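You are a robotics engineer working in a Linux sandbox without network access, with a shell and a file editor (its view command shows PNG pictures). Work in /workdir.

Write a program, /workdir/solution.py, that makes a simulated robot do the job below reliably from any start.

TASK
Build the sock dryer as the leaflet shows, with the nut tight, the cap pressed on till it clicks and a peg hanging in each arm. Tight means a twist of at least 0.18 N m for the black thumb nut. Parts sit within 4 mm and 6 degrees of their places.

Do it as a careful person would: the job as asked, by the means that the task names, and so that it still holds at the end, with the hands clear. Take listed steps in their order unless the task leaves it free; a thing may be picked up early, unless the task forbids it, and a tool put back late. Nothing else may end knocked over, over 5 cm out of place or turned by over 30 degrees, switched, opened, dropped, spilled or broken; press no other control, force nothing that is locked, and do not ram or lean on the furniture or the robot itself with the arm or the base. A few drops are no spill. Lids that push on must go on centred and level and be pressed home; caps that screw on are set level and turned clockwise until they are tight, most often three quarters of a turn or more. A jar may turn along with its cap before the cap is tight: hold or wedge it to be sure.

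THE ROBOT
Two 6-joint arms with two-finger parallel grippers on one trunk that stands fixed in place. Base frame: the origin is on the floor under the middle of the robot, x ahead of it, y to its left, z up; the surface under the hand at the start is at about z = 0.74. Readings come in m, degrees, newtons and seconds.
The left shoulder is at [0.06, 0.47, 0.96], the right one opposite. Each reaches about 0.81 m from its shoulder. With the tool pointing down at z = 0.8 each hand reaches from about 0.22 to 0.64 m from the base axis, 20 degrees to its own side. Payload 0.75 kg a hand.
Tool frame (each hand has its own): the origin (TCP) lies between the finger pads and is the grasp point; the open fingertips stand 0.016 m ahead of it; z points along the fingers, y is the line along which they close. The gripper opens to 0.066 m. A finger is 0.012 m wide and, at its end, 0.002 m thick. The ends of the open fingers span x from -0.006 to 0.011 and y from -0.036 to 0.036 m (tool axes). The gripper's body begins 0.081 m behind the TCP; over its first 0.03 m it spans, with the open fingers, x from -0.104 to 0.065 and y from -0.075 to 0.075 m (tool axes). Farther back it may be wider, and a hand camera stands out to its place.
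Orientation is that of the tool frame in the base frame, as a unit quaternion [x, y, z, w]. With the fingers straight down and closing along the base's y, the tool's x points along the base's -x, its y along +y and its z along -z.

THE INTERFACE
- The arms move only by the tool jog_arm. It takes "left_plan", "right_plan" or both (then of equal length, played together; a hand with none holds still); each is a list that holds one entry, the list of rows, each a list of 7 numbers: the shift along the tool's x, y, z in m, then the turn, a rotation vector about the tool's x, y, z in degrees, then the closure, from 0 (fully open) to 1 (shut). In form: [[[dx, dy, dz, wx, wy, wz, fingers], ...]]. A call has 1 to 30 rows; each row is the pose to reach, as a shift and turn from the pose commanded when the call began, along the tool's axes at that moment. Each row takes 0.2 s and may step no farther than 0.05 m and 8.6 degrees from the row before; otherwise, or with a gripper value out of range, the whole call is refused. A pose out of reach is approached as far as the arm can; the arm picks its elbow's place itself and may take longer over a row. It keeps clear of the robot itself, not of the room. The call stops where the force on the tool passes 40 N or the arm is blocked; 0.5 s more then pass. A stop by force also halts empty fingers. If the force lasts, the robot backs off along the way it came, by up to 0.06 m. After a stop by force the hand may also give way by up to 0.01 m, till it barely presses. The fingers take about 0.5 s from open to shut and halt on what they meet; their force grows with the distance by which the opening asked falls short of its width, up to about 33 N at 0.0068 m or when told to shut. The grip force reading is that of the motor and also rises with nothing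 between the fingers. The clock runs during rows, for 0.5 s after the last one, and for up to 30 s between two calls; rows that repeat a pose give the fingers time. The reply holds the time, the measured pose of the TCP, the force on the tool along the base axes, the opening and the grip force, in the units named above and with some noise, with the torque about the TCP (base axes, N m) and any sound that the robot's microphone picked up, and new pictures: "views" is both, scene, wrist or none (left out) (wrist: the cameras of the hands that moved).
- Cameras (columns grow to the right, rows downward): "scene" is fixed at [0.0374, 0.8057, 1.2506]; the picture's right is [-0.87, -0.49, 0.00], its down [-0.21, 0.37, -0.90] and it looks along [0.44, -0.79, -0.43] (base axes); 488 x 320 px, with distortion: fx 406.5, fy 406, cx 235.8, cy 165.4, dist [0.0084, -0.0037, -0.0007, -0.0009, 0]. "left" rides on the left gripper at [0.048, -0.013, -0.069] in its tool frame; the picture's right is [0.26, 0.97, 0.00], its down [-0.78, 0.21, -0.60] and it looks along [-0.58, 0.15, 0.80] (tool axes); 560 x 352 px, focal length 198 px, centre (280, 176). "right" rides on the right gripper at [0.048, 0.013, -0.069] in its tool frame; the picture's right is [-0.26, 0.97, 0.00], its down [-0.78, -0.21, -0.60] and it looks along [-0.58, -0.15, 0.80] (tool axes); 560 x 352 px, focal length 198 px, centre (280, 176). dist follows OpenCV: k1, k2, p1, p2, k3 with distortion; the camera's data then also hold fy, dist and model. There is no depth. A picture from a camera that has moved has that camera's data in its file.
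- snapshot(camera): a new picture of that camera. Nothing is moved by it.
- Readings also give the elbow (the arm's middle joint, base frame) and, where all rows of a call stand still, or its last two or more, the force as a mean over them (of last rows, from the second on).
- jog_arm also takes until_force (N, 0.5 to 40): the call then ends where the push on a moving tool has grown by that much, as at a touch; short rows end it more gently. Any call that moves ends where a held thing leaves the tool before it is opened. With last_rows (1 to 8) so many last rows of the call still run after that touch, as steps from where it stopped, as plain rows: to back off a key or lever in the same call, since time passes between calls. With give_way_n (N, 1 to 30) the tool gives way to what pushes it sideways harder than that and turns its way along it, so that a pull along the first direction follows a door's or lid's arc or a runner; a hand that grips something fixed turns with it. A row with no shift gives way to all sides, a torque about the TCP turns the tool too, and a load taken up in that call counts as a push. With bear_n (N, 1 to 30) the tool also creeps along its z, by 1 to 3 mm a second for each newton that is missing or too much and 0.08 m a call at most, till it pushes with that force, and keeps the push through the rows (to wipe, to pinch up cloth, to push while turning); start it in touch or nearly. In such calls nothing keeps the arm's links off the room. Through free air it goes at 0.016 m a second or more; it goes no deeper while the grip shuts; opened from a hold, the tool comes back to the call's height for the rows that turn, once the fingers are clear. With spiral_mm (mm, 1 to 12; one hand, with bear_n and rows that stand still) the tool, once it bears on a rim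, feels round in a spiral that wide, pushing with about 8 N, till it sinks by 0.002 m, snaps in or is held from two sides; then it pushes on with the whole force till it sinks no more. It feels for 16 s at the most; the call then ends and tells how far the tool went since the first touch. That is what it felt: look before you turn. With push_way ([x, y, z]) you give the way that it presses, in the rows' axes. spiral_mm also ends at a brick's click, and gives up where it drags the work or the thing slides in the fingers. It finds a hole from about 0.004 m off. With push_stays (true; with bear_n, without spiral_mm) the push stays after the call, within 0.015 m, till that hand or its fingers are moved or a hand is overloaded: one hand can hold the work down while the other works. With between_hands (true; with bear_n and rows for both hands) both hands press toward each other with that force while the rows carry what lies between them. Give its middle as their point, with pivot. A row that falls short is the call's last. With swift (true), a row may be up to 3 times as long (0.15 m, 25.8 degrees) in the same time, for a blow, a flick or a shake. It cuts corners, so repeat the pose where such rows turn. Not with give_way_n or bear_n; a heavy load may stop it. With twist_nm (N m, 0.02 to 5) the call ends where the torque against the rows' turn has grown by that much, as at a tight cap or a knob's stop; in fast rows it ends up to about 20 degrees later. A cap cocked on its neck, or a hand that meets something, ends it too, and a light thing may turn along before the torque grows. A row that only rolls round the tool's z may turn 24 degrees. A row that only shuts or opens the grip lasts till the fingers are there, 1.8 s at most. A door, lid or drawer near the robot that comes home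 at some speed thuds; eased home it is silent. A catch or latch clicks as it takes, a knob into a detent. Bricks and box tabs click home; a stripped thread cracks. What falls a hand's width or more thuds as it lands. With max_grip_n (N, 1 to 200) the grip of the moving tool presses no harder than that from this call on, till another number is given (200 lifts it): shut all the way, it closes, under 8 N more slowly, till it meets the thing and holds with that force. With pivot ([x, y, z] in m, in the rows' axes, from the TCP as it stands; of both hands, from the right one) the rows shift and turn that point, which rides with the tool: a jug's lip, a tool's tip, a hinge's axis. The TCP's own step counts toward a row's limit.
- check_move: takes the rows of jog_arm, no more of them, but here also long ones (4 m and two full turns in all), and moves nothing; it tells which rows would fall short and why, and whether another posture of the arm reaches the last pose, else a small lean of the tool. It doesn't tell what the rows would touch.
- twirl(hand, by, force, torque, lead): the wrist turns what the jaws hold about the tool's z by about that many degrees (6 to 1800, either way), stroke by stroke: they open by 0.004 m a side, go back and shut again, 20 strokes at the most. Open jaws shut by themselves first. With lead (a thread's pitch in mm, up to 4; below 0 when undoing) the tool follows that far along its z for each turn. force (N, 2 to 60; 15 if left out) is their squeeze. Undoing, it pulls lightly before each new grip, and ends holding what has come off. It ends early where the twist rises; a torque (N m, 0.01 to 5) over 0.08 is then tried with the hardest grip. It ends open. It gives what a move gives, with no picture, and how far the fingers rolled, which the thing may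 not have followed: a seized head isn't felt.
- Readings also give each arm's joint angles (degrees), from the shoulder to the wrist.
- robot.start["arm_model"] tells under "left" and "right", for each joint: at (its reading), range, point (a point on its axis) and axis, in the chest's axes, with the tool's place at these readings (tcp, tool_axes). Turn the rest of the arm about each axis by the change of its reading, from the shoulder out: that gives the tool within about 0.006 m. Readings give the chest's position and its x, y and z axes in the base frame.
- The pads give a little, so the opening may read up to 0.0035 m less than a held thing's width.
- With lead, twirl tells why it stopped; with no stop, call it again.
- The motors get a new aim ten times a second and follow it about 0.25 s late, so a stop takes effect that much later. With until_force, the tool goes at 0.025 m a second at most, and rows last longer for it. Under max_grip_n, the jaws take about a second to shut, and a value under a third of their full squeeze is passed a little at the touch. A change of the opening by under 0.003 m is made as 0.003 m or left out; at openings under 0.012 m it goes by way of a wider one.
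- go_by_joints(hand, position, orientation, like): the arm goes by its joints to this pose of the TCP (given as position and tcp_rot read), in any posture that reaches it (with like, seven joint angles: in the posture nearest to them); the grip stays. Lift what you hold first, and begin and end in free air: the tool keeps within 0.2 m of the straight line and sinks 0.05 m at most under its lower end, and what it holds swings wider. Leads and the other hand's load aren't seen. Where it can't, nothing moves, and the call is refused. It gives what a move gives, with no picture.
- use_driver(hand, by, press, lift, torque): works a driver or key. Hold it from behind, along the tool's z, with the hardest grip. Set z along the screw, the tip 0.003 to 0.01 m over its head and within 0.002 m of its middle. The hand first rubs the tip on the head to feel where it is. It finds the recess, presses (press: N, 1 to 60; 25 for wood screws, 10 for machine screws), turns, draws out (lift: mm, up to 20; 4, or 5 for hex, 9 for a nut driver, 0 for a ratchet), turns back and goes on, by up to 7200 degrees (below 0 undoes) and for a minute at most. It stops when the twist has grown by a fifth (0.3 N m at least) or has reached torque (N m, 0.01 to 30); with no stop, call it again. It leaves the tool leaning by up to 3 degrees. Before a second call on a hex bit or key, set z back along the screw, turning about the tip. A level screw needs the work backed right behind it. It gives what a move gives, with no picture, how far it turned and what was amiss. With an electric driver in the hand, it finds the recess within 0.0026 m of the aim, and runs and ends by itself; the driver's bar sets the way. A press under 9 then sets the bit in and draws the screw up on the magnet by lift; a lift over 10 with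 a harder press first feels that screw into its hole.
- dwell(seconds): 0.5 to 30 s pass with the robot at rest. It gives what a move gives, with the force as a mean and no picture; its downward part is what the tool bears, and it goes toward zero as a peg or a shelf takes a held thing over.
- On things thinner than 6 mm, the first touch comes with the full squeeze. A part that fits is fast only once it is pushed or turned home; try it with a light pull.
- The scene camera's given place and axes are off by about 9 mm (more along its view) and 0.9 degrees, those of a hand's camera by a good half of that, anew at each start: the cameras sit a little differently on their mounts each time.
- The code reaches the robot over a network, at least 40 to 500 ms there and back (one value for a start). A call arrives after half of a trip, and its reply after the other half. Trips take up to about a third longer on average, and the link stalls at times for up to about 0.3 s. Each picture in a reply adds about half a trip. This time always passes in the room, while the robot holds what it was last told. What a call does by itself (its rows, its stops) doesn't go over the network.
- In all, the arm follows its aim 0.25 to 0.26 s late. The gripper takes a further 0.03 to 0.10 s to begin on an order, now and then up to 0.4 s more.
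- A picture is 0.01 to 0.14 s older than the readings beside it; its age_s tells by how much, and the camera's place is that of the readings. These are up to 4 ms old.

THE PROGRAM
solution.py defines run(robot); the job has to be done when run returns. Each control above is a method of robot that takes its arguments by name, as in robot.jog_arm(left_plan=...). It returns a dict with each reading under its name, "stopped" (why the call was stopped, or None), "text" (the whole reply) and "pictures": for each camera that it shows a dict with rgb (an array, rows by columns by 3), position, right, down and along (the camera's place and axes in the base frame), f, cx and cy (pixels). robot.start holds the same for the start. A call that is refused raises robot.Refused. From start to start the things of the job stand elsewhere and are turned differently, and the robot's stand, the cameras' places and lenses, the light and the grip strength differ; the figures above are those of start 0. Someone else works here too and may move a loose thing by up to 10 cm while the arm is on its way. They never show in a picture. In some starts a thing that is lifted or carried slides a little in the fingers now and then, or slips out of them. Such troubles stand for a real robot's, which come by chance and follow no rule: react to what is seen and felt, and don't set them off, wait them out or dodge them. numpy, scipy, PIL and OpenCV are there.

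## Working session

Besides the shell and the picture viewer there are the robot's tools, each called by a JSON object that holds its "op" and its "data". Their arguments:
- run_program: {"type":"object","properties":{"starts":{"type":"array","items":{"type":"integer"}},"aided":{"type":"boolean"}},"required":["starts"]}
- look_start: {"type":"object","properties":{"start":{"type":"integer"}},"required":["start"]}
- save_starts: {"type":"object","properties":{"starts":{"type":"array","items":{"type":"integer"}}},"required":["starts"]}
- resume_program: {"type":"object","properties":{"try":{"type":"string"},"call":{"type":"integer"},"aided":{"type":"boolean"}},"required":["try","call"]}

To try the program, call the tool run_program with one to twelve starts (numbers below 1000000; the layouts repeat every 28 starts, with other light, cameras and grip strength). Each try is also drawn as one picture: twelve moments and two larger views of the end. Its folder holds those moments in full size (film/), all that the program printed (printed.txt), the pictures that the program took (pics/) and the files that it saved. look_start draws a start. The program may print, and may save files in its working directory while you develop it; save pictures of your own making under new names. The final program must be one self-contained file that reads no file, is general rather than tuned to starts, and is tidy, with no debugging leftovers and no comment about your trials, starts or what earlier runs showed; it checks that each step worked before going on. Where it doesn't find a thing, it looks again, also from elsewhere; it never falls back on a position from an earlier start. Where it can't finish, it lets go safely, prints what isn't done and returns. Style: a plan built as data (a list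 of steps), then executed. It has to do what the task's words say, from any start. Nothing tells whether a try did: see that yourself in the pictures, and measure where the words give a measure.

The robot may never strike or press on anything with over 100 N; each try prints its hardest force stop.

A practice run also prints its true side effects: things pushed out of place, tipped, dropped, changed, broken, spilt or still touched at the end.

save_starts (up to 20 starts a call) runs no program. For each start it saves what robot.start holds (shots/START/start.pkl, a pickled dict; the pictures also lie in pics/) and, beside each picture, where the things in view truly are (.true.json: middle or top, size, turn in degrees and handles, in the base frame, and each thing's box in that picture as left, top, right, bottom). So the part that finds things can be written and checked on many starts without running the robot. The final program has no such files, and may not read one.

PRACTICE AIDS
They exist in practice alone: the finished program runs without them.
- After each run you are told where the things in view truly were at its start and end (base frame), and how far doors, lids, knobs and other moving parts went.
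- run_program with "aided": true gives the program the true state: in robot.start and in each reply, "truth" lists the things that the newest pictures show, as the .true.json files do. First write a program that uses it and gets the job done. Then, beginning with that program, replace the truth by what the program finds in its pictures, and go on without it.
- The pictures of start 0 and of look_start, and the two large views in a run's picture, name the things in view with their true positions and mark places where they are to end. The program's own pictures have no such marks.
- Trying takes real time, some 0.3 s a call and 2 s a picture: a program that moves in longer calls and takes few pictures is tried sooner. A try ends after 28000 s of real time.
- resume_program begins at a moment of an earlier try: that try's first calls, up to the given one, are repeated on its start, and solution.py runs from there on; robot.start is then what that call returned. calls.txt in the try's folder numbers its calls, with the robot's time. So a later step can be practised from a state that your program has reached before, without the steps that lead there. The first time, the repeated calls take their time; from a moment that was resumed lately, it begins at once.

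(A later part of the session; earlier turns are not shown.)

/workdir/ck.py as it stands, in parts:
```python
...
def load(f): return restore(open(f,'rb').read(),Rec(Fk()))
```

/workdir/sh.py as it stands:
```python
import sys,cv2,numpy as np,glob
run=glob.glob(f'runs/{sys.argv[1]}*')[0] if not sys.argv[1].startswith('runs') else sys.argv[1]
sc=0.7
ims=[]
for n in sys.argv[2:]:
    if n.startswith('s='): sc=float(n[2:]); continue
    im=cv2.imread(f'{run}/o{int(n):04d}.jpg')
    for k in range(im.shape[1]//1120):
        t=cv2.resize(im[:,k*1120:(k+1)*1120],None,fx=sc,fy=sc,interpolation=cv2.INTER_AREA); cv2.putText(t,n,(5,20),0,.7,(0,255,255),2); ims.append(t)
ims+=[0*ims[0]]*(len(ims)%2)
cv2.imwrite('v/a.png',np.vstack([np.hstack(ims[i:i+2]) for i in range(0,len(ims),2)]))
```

```bash
cd /workdir && cat off.py t17.py t22.py t25.py t26.py tab.py; ls runs; ls shots | head -50; ls shots/0
```

```text
import glob,pickle,time,sys,json
for f in sorted(glob.glob('src/[a-k]_*.py')): exec(compile(open(f).read(),f,'exec'))
np.set_printoptions(precision=3,suppress=True,linewidth=220)
class Fake:
    Refused=KeyError
    def __init__(s,st): s.start=st
def survey(run):
    L,st=pickle.load(open(f'runs/{run}/log.pkl','rb')); rb=Fake(st); A={s:Arm(rb,s) for s in ('left','right')}; P=[]; truth={}; A['left'].other,A['right'].other=A['right'],A['left']
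    for r in L:
        for a in A.values(): a.read(r)
        for s in r.get('pictures',{}):
            p=Picture(A[s],r['pictures'][s]); p.tag=r['tag']; P.append(p)
        for t in r.get('truth',[]): truth[(t['name'],*[round(c/.004) for c in t['centre']])]=t
    T=[]
    for t in truth.values():
        if not any(u['name']==t['name'] and norm(np.array(u['centre'])-t['centre'])<.004 for u in T): T.append(t)
    pegs=[t['centre'] for t in T if t['name']=='hanging peg']
    return A,P,T,at(pegs[0][0]-.076,max(p[1] for p in pegs)+.175)
RUNS=sorted(f.split('/')[1] for f in glob.glob('runs/01[12]_*/log.pkl'))
def draw(p,things,sc=2,hands=False,gamma=1.):
    im=cv2.resize((255*(p.rgb[...,::-1]/255.)**gamma).astype(np.uint8),None,fx=sc,fy=sc,interpolation=cv2.INTER_CUBIC)
    def dots(P,c):
        uv,z=p.project(P)
        for u in uv[z>.005]:
            if abs(u).max()<3000: cv2.circle(im,tuple(np.round((u+.5)*sc-.5).astype(int)),1 if sc>1.9 else 0,c,-1)
    for t in things: dots(carry(t.T,p.outline(t,things)[:,:3]),(0,255,0) if t.kind in('board','mast') else (0,0,255))
    if hands:
        for t in p.arm.hand(p.q,p.width)[1:]+p.other.hand(p.other_q,p.other_width):
            c=carry(p.T@inv(p.arm.camera(p.q))@t.T if t.T[:3,3].tolist() and norm(t.T[:3,3]-p.T[:3,3])<.11 else t.T,t.shape.corners).reshape(-1,2,4,3)
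            for b in c:
                for i in range(4):
                    for u,v in ((b[0,i],b[1,i]),(b[0,i],b[0,i-1]),(b[1,i],b[1,i-1])): dots(np.linspace(u,v,40),(255,255,0))
    return im
def sheet(ims,cols,out='v/a.png'):
    ims=list(ims)+[0*ims[0]]*(-len(ims)%cols); cv2.imwrite(out,np.vstack([np.hstack(ims[i:i+cols]) for i in range(0,len(ims),cols)]))
KIND={'peg dish':'dish','mast sleeve':'sleeve','dryer hub':'hub','dryer arm':'arm','hanging peg':'peg'}
def kind_of(t):
    return KIND.get(t['name']) or ('disc' if t['size'][0]>.05 else 'nut' if t['size'][0]>.03 else 'cap')
def true_things(T,lay,L):
    out=[]
    for t in T:
        if t['tilt']==0: 
            th=Thing(kind_of(t),L@inv(lay)@at(*t['centre'])@turn(2,t['yaw']*DEG)); th.T0=th.T; out.append(th)
    return out
def prepared(run,widths=(3,2,1.5,1)):
    A,P,T,lay=survey(run); H=[p for p in P if p.tag[0]=='h']
    L=find_board(H); align(H,L,40); align(P,L,7); fixed=[Thing('board',L),Thing('mast',L)]; parts=true_things(T,lay,L)
    print(run,'match',np.round(np.sort([p.match for p in P])[:6],2))
    for k in range(0):
        for a in A.values(): a.sightings.clear()
        for p in P:
            p.reset(); p.res=fit([p],fixed+parts,widths=widths,play=4*CAMERA_PLAY)
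        calibrate(P)
    return A,P,T,lay,L,fixed,parts
import os
def crop(p,t,things,size=330,r=None,dots=True,gamma=1.):
    c,z=p.project(t.T[None,:3,3]); c=c[0]; r=(r or 1.25*norm(t.shape.corners).max())*p.f/z[0]; s=size/(2*r)
    M=np.array([[s,0,size/2-s*c[0]],[0,s,size/2-s*c[1]]]); im=cv2.warpAffine((255*(p.rgb[...,::-1]/255.)**gamma).astype(np.uint8),M,(size,size),flags=cv2.INTER_CUBIC)
    if dots:
        for o in things:
            for u in p.project(carry(o.T,p.outline(o,things)[:,:3]))[0]:
                u=u*s+M[:,2]
                if abs(u).max()<2000: cv2.circle(im,tuple(np.round(u).astype(int)),1,(0,0,255) if o is t else (0,255,0),-1)
    return im

def cached(run):
    f=f'runs/{run}/cal.pkl'
    if not os.path.exists(f):
        A,P,T,lay,L,fixed,parts=prepared(run); pickle.dump((L,{s:(a.errors,a.sightings) for s,a in A.items()},[p.T for p in P]),open(f,'wb'))
    A,P,T,lay=survey(run); L,E,Ts=pickle.load(open(f,'rb'))
    for s,a in A.items(): a.errors,a.sightings=E[s]
    for p,t in zip(P,Ts): p.reset(); p.T=t
    return A,P,T,lay,L,[Thing('board',L),Thing('mast',L)],true_things(T,lay,L)
exec(open('off.py').read())
COUNT=dict(dish=1,hub=1,disc=1,arm=6,sleeve=2,nut=1,cap=1)
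for run in RUNS if len(sys.argv)<2 else [r for r in RUNS if r.split('start')[1] in sys.argv[1].split(',')]:
    A,P,T,lay,L,fixed,parts=cached(run); t0=time.time()
    P=[p for p in P if p.tag[0]=='n' and p.tag not in ('n8',) and not(p.arm.side=='right' and p.tag=='n6') or p.tag in('h0','h2')]
    known=fixed+[Thing('peg',L@at(.0755,-.175-.047*k,.789)@turn(2,90*DEG)) for k in range(6)]
    for p in P: p.view=p.clear(known)
    c=carry(L,np.array([[x,y,0] for x in(-.26,.32) for y in(-.53,.6)])); V={}; out=[]
    for kind,n in COUNT.items():
        col=SHAPES[kind].colour
        if col not in V:
            V[col]=Volume(P,col,L,np.r_[-.25,-.53,TABLE-.002],np.r_[.32,.6,.81])
            for t in known[1:]: V[col].erase(t)
        F=search(kind,P,V[col],known,n); known+=F
        for f in F:
            tr=[t for t in T if kind_of(t)==kind]; d=[norm((L@inv(lay)@at(*t['centre']))[:3,3]-f.T[:3,3]) for t in tr]
            out.append(f'{kind}:{f.rating:.2f}/'+(f'{min(d)*1000:.0f}' if d else '-'))
        if len(F)<n: out.append(f'MISSING {n-len(F)} {kind}')
    print(run,round(time.time()-t0),' '.join(out),flush=True)
    pickle.dump([(t.kind,t.T) for t in known],open(f'runs/{run}/found.pkl','wb'))
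    if len(sys.argv)>2:
        cv2.imwrite('v/b.png',np.vstack([(V[k].values.max(2)*255).astype(np.uint8) for k in V]))
        sheet([draw(p,known) for p in P if p.tag in sys.argv[2].split(',')],2)
exec(open('off.py').read())
def mock(run):
    A,P,T,lay,L,fixed,parts=cached(run); b=Builder(A['left'].robot); b.arms=(A['left'],A['right']); b.layout=L
    K=[Thing(k,t) for k,t in pickle.load(open(f'runs/{run}/found.pkl','rb'))]; b.fixed=K[:2]; b.loose=K[2:]
    return b,lay
if __name__=='__main__':
  for k in COUNTS: t=time.time(); print(k,len(grasps(k)[0]),round(time.time()-t,1),end='; ')
  for run in [r for r in RUNS if r.split('start')[1] in sys.argv[1].split(',')]:
    b,lay=mock(run); print('\n',run,lay[:2,3]); L=b.layout
    steps=[('dish',L@at(z=.782)@ROUND,.221),('sleeve',L@at(z=.824)@EITHER_WAY,.179),('sleeve',L@at(z=.866)@EITHER_WAY,.137),('hub',L@at(z=.8987)@turn(2,30*DEG)@ROUND[::6],.095)]
    arms=[L@turn(2,a*DEG)@at(SOCKET-TENON,0,.9075) for a in(30,330,90,270,150,210)]
    steps+=[('arm',a[None],.03) for a in arms]+[('disc',L@at(z=.9282)@EITHER_WAY,.058),('nut',L@at(z=.941)@ROUND,.05),('cap',L@at(z=.968)@ROUND,.03)]+[('peg',a@at(RING,0,-.002)@ROUND,.06) for a in arms]
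    for kind,goals,lift in steps:
        t=time.time(); parts=[p for p in b.loose if p.kind==kind]
        if not parts: continue
        ch=Chooser(b.space(),b.arms,kind,goals,lift); cost,c=ch.from_table(parts)
        if not c: print(kind,'NONE',round(time.time()-t,1),[round(ch.least_end(a),1) for a in b.arms]); p=parts[0]
        else: p=c[0]; print(kind,f'{time.time()-t:.1f}s cost {cost:.1f}',c[1].side,'passes',c[4],'w',c[3],'pad',carry(inv(p.T)@c[1].tool(c[2]),PAD[None])[0],'tilt',round(np.arccos(-c[1].tool(c[2])[2,2])/DEG),[round(float(ch.least_end(a)),1) for a in b.arms],flush=True)
        b.loose.remove(p); p.T=goals[0]; b.placed.append(p)
import pickle,numpy as np,json,glob
out=[]
for s in range(28):
    T={}
    for f in glob.glob(f'shots/{s}/pics/*.true.json'):
        d=json.load(open(f)); d=d if isinstance(d,list) else d.get('things',d)
        for t in d: T[(t['name'],*t['centre'])]=t
    for t in T.values():
        c=np.array(t['centre']); v=[c[:2]-[.06,w*.47] for w in (1,-1)]; i=np.argmin([np.linalg.norm(u) for u in v]); r=np.linalg.norm(v[i]); h=np.degrees(np.arctan2(v[i][1],v[i][0]))
        out.append((round(r,3),s,t['name'],t['centre'],'yaw',t['yaw'],'tilt',t['tilt'],'rel',round((t['yaw']-h+180)%360-180)))
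for o in sorted(out)[::-1][:45]: print(*o)
print(sorted(out)[:5])
exec(open('off.py').read())
ims=[]
for run in RUNS[:8]:
    A,P,T,lay,L,fixed,parts=cached(run)
    K=[Thing(k,t) for k,t in pickle.load(open(f'runs/{run}/found.pkl','rb'))]
    for p in P: p.view=p.clear(K)
    for c in [t for t in K if t.kind=='cap']:
        V=best_views(P,c,4); V.sort(key=lambda p: unit(p.T[:3,3]-c.T[:3,3])[2])
        ims+=[crop(V[0],c,[c],size=200,dots=d) for d in (0,1)]
sheet(ims,8)
import json,pickle,sys,numpy as np
for s in range(30):
    T={}
    for c in ['scene','left','right']:
        for t in json.load(open(f'shots/{s}/pics/000_{c}.true.json'))['things']:
            T[(t['name'],tuple(t['centre']))]=t
    d=pickle.load(open(f'shots/{s}/start.pkl','rb'))
    print('==',s,'cam',d['pictures']['scene']['position'],'f',d['pictures']['scene']['f'],d['pictures']['left']['f'],d['pictures']['left']['rgb'].shape,'chest',d['chest position'],np.round(d['arm_model']['left']['point'][1],3))
    by={}
    for (n,c),t in T.items(): by.setdefault(n,[]).append(t)
    for n,l in by.items():
        if n=='hanging peg': print('  peg',len(l),l[0]['centre'],l[-1]['centre'],l[0]['yaw']); continue
        print('  ',n.split()[-1],' '.join(f"({t['centre'][0]:.3f},{t['centre'][1]:.3f},{t['centre'][2]:.3f} y{t['yaw']:.0f} t{t['tilt']})" for t in l))
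002_start1
004_start0
005_start0
006_start0
007_start0
008_start0
009_start1
009_start2
010_start1
010_start2
010_start3
010_start4
011_start0
011_start19
011_start20
011_start22
011_start26
011_start7
012_start10
012_start11
012_start13
012_start16
012_start22
012_start23
012_start25
012_start26
012_start27
012_start7
013_start0
014_start0
015_start0
016_start0
017_start0
018_start0
019_start0
020_start0
021_start0
022_start0
023_start0
0
1
10
11
12
13
14
15
16
17
18
19
2
20
21
22
23
24
25
26
27
28
29
3
4
5
6
7
8
9
pics
start.pkl
```

View /workdir/start0/pics/000_scene.png

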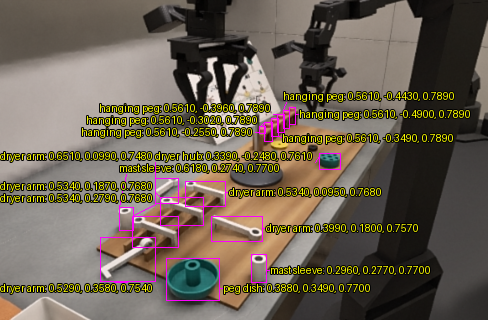

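```bash
cd /workdir && export OMP_NUM_THREADS=1 OPENBLAS_NUM_THREADS=1; python3 t26.py; python3 - <<'E'
import json,glob
seen={}
for f in glob.glob('shots/*/pics/*.true.json'):
    for t in json.load(open(f))['things']:
        seen.setdefault((t['name'],tuple(t['size'])),[]).append(t)
for k,v in sorted(seen.items()): print(k,len(v),{a:b for a,b in v[0].items() if a not in('name','size')})
E
ls runs/023_start0 runs/023_start0/film
```

```text
('black thumb nut', (0.032, 0.032, 0.016)) 6 {'centre': [0.608, -0.303, 0.757], 'yaw': 127.0, 'tilt': 0, 'foot_top_z': [0.749, 0.765], 'box': [167, 143, 176, 150]}
('clamp disc', (0.054, 0.054, 0.009)) 24 {'centre': [0.436, -0.285, 0.753], 'yaw': -93.0, 'tilt': 0, 'foot_top_z': [0.749, 0.758], 'box': [323, 147, 341, 161]}
('dryer arm', (0.11, 0.026, 0.032)) 540 {'centre': [0.574, 0.427, 0.752], 'yaw': -151.0, 'tilt': 5, 'foot_top_z': [0.731, 0.773], 'box': [82, 211, 119, 228]}
('dryer hub', (0.058, 0.058, 0.024)) 90 {'centre': [0.5, -0.218, 0.761], 'yaw': 47.0, 'tilt': 0, 'foot_top_z': [0.749, 0.773], 'box': [282, 163, 299, 175]}
('hanging peg', (0.023, 0.023, 0.06)) 510 {'centre': [0.611, -0.205, 0.789], 'yaw': -90.0, 'tilt': 0, 'foot_top_z': [0.759, 0.819], 'box': [263, 145, 269, 161]}
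('mast sleeve', (0.026, 0.026, 0.042)) 180 {'centre': [0.496, 0.261, 0.77], 'yaw': 65.0, 'tilt': 0, 'foot_top_z': [0.749, 0.791], 'box': [165, 199, 175, 215]}
('peg dish', (0.09, 0.09, 0.042)) 90 {'centre': [0.441, 0.383, 0.77], 'yaw': 44.0, 'tilt': 0, 'foot_top_z': [0.749, 0.791], 'box': [120, 221, 158, 246]}
runs/023_start0:
calls.txt
film
film.png
log.pkl
printed.txt
solution.py
stiff.pkl

runs/023_start0/film:
00_141s.png
01_150s.png
02_158s.png
03_167s.png
04_177s.png
05_186s.png
06_186s.png
07_196s.png
08_209s.png
09_221s.png
10_234s.png
11_238s.png
```

View /workdir/v/a.png

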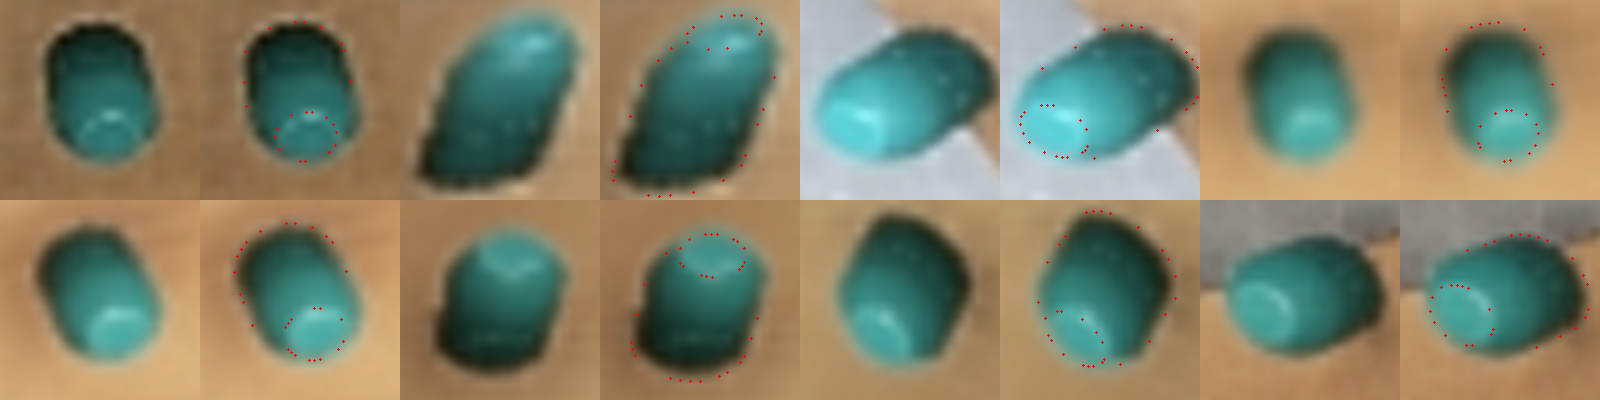

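```bash
cd /workdir && ls runs/01[4-9]_start0 runs/02*_start0 | head -150 | tr '\n' ' '; cat runs/019_start0/printed.txt | head -60; cat runs/013_start0/printed.txt | head -70
```

```text
runs/014_start0: calls.txt ck_dish0.pkl ck_hub3.pkl ck_sleeve1.pkl ck_sleeve2.pkl film film.png log.pkl o0088.jpg o0095.jpg o0100.jpg o0107.jpg o0124.jpg o0130.jpg o0138.jpg o0144.jpg o0152.jpg o0168.jpg o0174.jpg o0181.jpg o0186.jpg o0192.jpg o0207.jpg o0212.jpg o0219.jpg o0225.jpg o0230.jpg o0243.jpg pics printed.txt solution.py  runs/015_start0: calls.txt ck_arm30.pkl ck_hover30.pkl film film.png log.pkl o0249.jpg o0258.jpg o0264.jpg o0274.jpg o0279.jpg o0286.jpg o0291.jpg o0295.jpg o0299.jpg o0303.jpg o0308.jpg pics printed.txt solution.py  runs/016_start0: calls.txt ck_arm330.pkl ck_hover330.pkl film film.png log.pkl o0313.jpg o0320.jpg o0326.jpg o0336.jpg o0341.jpg o0345.jpg o0353.jpg o0360.jpg o0365.jpg o0371.jpg o0378.jpg o0385.jpg o0396.jpg pics printed.txt solution.py  runs/017_start0: calls.txt ck_arm150.pkl ck_arm270.pkl ck_arm90.pkl ck_hover150.pkl ck_hover270.pkl ck_hover90.pkl film film.png log.pkl o0371.jpg o0378.jpg o0385.jpg o0396.jpg o0402.jpg o0409.jpg o0418.jpg o0423.jpg o0429.jpg o0436.jpg o0442.jpg o0453.jpg o0458.jpg o0464.jpg o0474.jpg o0480.jpg o0486.jpg o0491.jpg o0496.jpg o0504.jpg o0510.jpg o0519.jpg o0524.jpg o0528.jpg o0539.jpg o0544.jpg pics printed.txt solution.py  runs/018_start0: calls.txt film film.png log.pkl pics printed.txt solution.py  runs/019_start0: calls.txt ck_disc.pkl ck_nut.pkl ck_nuthover.pkl film film.png log.pkl o0249.jpg o0257.jpg o0262.jpg o0270.jpg o0283.jpg o0288.jpg o0293.jpg o0300.jpg o0306.jpg o0311.jpg o0327.jpg pics printed.txt    plan 2.6s cost 1.4 right passes 0 w 0.0542 part [ 0.511 -0.297  0.753] pad [0.    0.    0.006] z [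 0.31 -0.15 -0.94] q [ 26.  37.  95. -25.  39.  72.]
   sight 249 disc 0.96/100 [-0.   0.1 -0.3 -0.1 -0.  -0.4] r 0.2
   sight 257 disc 0.92/121 [-2.7  0.2  3.3  1.2  1.1  0. ] r 2.7
   sight 262 disc 0.76/212 [ 2.9  1.3  0.9  3.2  0.9 -0.5] r 1.6 l 1.3
   sight 270 disc 0.80/213 [ 0.2  0.1 -0.2 -0.4  0.3 -1. ] r 1.8 l 1.2
  low 0 42 [-0.3 -0.9 42.2 -0.3  0.1  0.1] [-0.6, -1.5, 0.9] 0.0488
  low 0 35 [ 0.3 -0.5 35.8  0.1  0.1 -0.3] [0.5, 0.4, 1.3] 0.0488
  low 0 29 [ 0.3  0.5 28.1  0.2 -0.   0.1] [2.4, 1.4, 0.6] 0.0488
  low 0 21 [-0.1 -0.1 21.3 -0.2 -0.2  0.1] [0.5, -0.3, 1.1] 0.0488
  low 0 14 [-0.1  0.2 15.1 -0.2 -0.2  0.2] [0.0, 0.5, 1.7] 0.0488
  low 0 8 [-0.3 -0.2  8.8 -0.2 -0.  -0.3] [0.3, 0.8, 0.5] 0.0488
  low 0 2 [-0.3 -0.2  2.3 -0.1 -0.  -0.3] [1.1, 0.9, 1.1] 0.0488
  low 0 -4 [ 0.4 -0.8 -0.9 -0.4 -0.2 -0.3] [0.0, 0.3, 3.0] 0.0488
   sight 283 disc 0.83/174 [ 0.1  0.1 -0.1  0.7  0.   0.5] r 1.6 l 1.2
   sight 288 disc 0.94/220 [ 0.1  0.2  0.4 -0.7  0.1  2.5] r 1.5 l 1.0
  placed [ 0.6 -0.5 -0.8 -0.4 -0.1  2.7]
CK disc call 288 t 494
   plan 5.5s cost 0.7 right passes 0 w 0.0312 part [ 0.408 -0.315  0.757] pad [ 0.    -0.     0.005] z [-0.31 -0.14 -0.94] q [23. 40. 90.  1. 71. -0.]
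   sight 293 nut 0.96/69 [-0.   0.4  1.8 -0.5  0.2  2.2] r 2.7
   sight 300 nut 0.89/65 [-1.7  1.6 -0.6 -0.6 -0.  -0.2] r 2.6
   sight 306 nut 0.28/112 [ 0.8 -0.1  0.3  3.3  1.3  0. ] r 1.4 l 0.9
   sight 311 nut 0.90/104 [ 2.2 -2.1  0.6 -1.3 -5.2 -0.4] r 1.0 l 0.9
CK nuthover call 316 t 546
  low 0 28 [-0.2  0.4 28.2  0.   0.3 -0.1] [0.7, 1.5, 0.8] 0.0289
  low 0 21 [-0.3  0.5 22.7 -0.1  0.4 -0.2] [0.9, 0.7, 0.3] 0.0289
  low 0 16 [-0.5  0.5 17.5 -0.3  0.3 -0.2] [-0.4, -0.1, 0.8] 0.0289
  low 0 10 [-0.4 -0.2  9.4 -0.   0.1  0.5] [1.1, 2.5, 1.3] 0.0289
  low 0 2 [-0.7 -0.2  9.2  0.1  0.7  0.6] [-4.0, -2.4, 10.8] 0.0289
  low 0.0015 2 [-0.6 -0.2  9.2  0.1  0.9  0.2] [2.2, 2.4, 2.4] 0.0289
  low 0.003 2 [-0.5 -0.2  9.2  0.2  0.9 -0. ] [4.4, 4.2, 2.9] 0.0289
  low 0.004 2 [-0.5 -0.1  9.2  0.3  1.2  0.3] [6.6, 5.0, 3.0] 0.0289
   sight 327 nut 0.90/94 [-0.  -0.1 -0.5  1.4 -3.   0.6] r 1.2 l 0.7
[-0.5 -0.2  8.9  1.7 -1.8  0.8]
CK nut call 327 t 564
[('dish', np.float64(0.9)), ('hub', np.float64(0.92)), ('disc', np.float64(0.97)), ('arm', np.float64(0.94)), ('arm', np.float64(0.94)), ('arm', np.float64(0.88)), ('arm', np.float64(0.76)), ('arm', np.float64(0.9)), ('arm', np.float64(0.93)), ('sleeve', np.float64(0.92)), ('sleeve', np.float64(0.9)), ('nut', np.float64(0.9)), ('cap', np.float64(0.86))]
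CK survey call 84 t 144
   plan 4.6s cost 1.8 left passes 0 w 0.0254 part [0.382 0.349 0.77 ] pad [ 0.    -0.     0.008] z [-0.53 -0.56 -0.64] q [  2.  43.  97. -38.  82. -27.]
   sight 88 dish 0.99/338 [ 0.4 -0.4  0.6  0.2 -0.1 -1.7] l 0.7
   sight 95 dish 0.93/263 [-0.3  0.2  0.9 -0.1  0.1 -0.2] l 0.4
   sight 101 dish 0.93/495 [ 0.   0.4 -0.3  0.3 -0.2 -0. ] l 0.5 r 0.5
   sight 107 dish 0.91/500 [ 0.   0.  -0.3 -0.1  0.  -0.8] l 0.6 r 0.4
  down 0.199 [ 0.4 -0.2  3.8] [1.1, -2.1, -0.1] 0.0233
  down 0.181 [0.3 1.  0. ] [-0.3, -0.4, 0.7] 0.0233
  down 0.161 [ 0.4 -0.2  0.5] [0.3, -1.0, 0.6] 0.0233
  down 0.141 [ 0.6 -0.1  0.7] [-0.6, -1.4, 0.6] 0.0233
  down 0.121 [ 0.1 -0.   0.6] [0.3, -0.6, 0.4] 0.0233
  down 0.101 [-0.5 -0.6  0.4] [0.7, -0.9, 1.1] 0.0233
  down 0.081 [-0.8 -0.5  0. ] [0.0, 0.7, 0.3] 0.0233
  down 0.061 [-0.8 -0.5  0.7] [1.1, -1.2, 0.7] 0.0233
  down 0.041 [-0.5 -0.3 -0.2] [-0.1, 0.7, -0.3] 0.0233
  down 0.021 [-0.1 -0.1  0. ] [-1.9, 2.5, 0.4] 0.0233
  down 0.001 [ 1.2 -1.1  7.2] [-11.6, 14.1, 9.2] 0.0233
  down 0 [ 1.5 -1.1  8.1] [-7.4, 6.7, 8.1] 0.0233
Traceback (most recent call last):
  File "solution.py", line 1429, in run
    script(b)
    ~~~~~~^^^
  File "solution.py", line 1438, in script
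    b.stack(k,z); checkpoint(b,f'{k}{i}')
    ~~~~~~~^^^^^
  File "solution.py", line 1368, in stack
    raise Setback('stuck')
<run_path>.Setback: stuck
```

```bash
cd /workdir && python3 sh.py 017 474 496 528 544 s=0.7; cat runs/017_start0/printed.txt | head -90
```

```text
   plan 2.6s cost 4.6 left passes 1 w 0.0092 part [0.529 0.187 0.768] pad [-0.04 -0.    0.01] z [ 0.26 -0.   -0.97] q [-35.  38.  88.   9.  43. -43.]
   sight 371 arm 0.94/159 [-0.5 -0.3  0.5  1.   0.2  0.3] l 0.7
   sight 378 arm 0.95/44 [-1.2  0.6 -2.3 -0.6  1.4  1.3] l 0.3
   sight 385 arm 0.84/182 [ 0.5 -1.   2.2 -1.  -1.2 -1.5] r 1.3 l 1.7
   sight 396 arm 0.89/105 [-1.7  1.7  0.7  2.1 -1.   2.8] r 1.3
   sight 402 arm 0.69/203 [ 1.8 -1.  -1.1 -0.6  0.8 -2.2] r 1.7 l 4.2
   sight 409 arm 0.94/204 [ 0.3 -0.4  0.2 -1.6  0.1 -1. ] r 1.3 l 3.5
CK hover90 call 410 t 702
  hover [-0.2  0.4 20.9 -0.1  0.2 -0.1]
  down [ 0.9  0.5 11.9 -0.3  0.1  0.3] [-0.8, -2.6, 1.4] 0.0129
   sight 418 arm 0.90/234 [-1.7  0.8  0.2  0.4 -0.3  0.8] r 0.4 l 4.5
     seen [-0.8  1.1 -0.1 -0.  -0.2  1. ]
   sight 423 arm 0.39/322 [-3.4  0.  -1.5 -3.5  2.2  3.9] r 0.3 l 2.8
  placed [-4.2  1.  -1.5 -3.5  2.   4.9]
CK arm90 call 423 t 716
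   plan 2.2s cost 4.7 left passes 1 w 0.0092 part [0.529 0.095 0.768] pad [-0.04  0.    0.01] z [ 0.71 -0.   -0.71] q [-51.  44.  90.  66.  37.  73.]
   sight 429 arm 0.94/147 [-0.3 -0.1  0.  -0.5 -0.8 -0.2] l 1.4
   sight 436 arm 0.87/89 [ 1.1  0.5 -2.2  0.1  1.2  0.1] l 1.2
   sight 442 arm 0.81/176 [-2.9 -1.3  1.9 -0.2 -0.4 -0.4] r 1.0 l 1.6
   sight 453 arm 1.00/51 [-3.1 -3.   0.9 -4.3  0.7  0.1] r 0.6
   sight 458 arm 0.63/123 [ 1.7  5.3 -1.3 -4.8  0.1 -0.2] r 2.7 l 1.3
   sight 464 arm 0.80/108 [ 1.5  2.6 -0.2  4.8  0.4 -1.4] r 3.4 l 1.4
CK hover270 call 467 t 798
  hover [ 0.1  0.3 20.7 -0.2  0.1 -0. ]
  down [-0.6 -0.  15.   0.5  0.8  0. ] [-2.2, -3.4, 3.0] 0.0129
   sight 474 arm 0.91/141 [ 0.9 -0.2  0.9  3.1 -0.5 -1.4] r 3.7 l 1.1
  hover [ 0.   0.2 20.8  0.1  0.1 -0.1]
  down [ 1.2  0.6 16.5  0.5  1.1 -0.2] [-1.6, -2.1, 5.2] 0.0129
   sight 480 arm 0.95/156 [-0.9 -1.2  0.7 -0.1  0.   0.2] r 3.3 l 0.9
  hover [ 0.3  0.4 20.8 -0.2 -0.3 -0.1]
  down [ 0.6  0.2 12.8  0.1 -0.2 -0.2] [-0.8, -0.5, 1.2] 0.0129
   sight 486 arm 0.98/138 [-0.3 -0.1  0.3 -0.1 -0.1  0.9] r 1.5 l 1.0
     seen [-0.4  0.4  1.   0.1 -0.1  0.6]
   sight 491 arm 0.59/259 [ 0.7 -0.9 -1.7  1.3  1.6 -1.2] r 0.7 l 1.2
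  placed [ 0.3 -0.4 -0.7  1.4  1.5 -0.6]
CK arm270 call 491 t 820
   plan 1.5s cost 6.0 left passes 1 w 0.0129 part [0.523 0.357 0.754] pad [-0.025  0.     0.01 ] z [-0.02 -0.18 -0.98] q [ -5.  44.  82. -17.  55. 112.]
   sight 496 arm 0.90/131 [-0.  -2.2 -0.   0.6 -0.2  1.7] l 0.5
   sight 504 arm 0.88/49 [ 0.6 -2.9  0.7 -1.2 -1.2 -4.1] l 0.3
   sight 510 arm 0.73/184 [-0.2  3.  -0.9  3.7  0.1  1.8] r 1.0 l 1.3
   sight 519 arm 0.95/144 [ 1.6  2.6  0.1 -2.9  0.2  0.5] r 0.6
   sight 524 arm 0.94/202 [-0.5 -0.7 -0.3  0.2  0.3 -0.1] r 0.8 l 0.3
   sight 528 arm 0.96/190 [ 0.5 -0.   0.1  0.1 -0.1  0.2] r 0.9 l 0.4
CK hover150 call 529 t 897
  hover [ 0.6 -0.2 20.7  0.1  0.   0.2]
  down [-0.1  0.3 12.9 -0.1 -0.3 -0.3] [-1.3, -1.1, 0.9] 0.0129
   sight 539 arm 0.85/188 [-1.1  0.4  0.6  2.6 -0.4 -0.2] r 1.3 l 2.3
     seen [-0.3  0.1  0.6  2.4 -0.2 -0.2]
   sight 544 arm 0.71/206 [ 0.5 -0.6 -1.4  3.5  1.7 -1.5] r 1.6 l 2.5
  placed [ 0.2 -0.4 -0.8  5.8  1.5 -1.6]
CK arm150 call 544 t 912
Traceback (most recent call last):
  File "solution.py", line 1430, in run
    script(b)
    ~~~~~~^^^
  File "solution.py", line 1442, in script
    arm, q = b.bring('arm', goal[None], 0.024)
             ~~~~~~~^^^^^^^^^^^^^^^^^^^^^^^^^^
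  File "solution.py", line 1329, in bring
    raise Setback(f'no grasp brings the {kind} to its place')
<run_path>.Setback: no grasp brings the arm to its place
```

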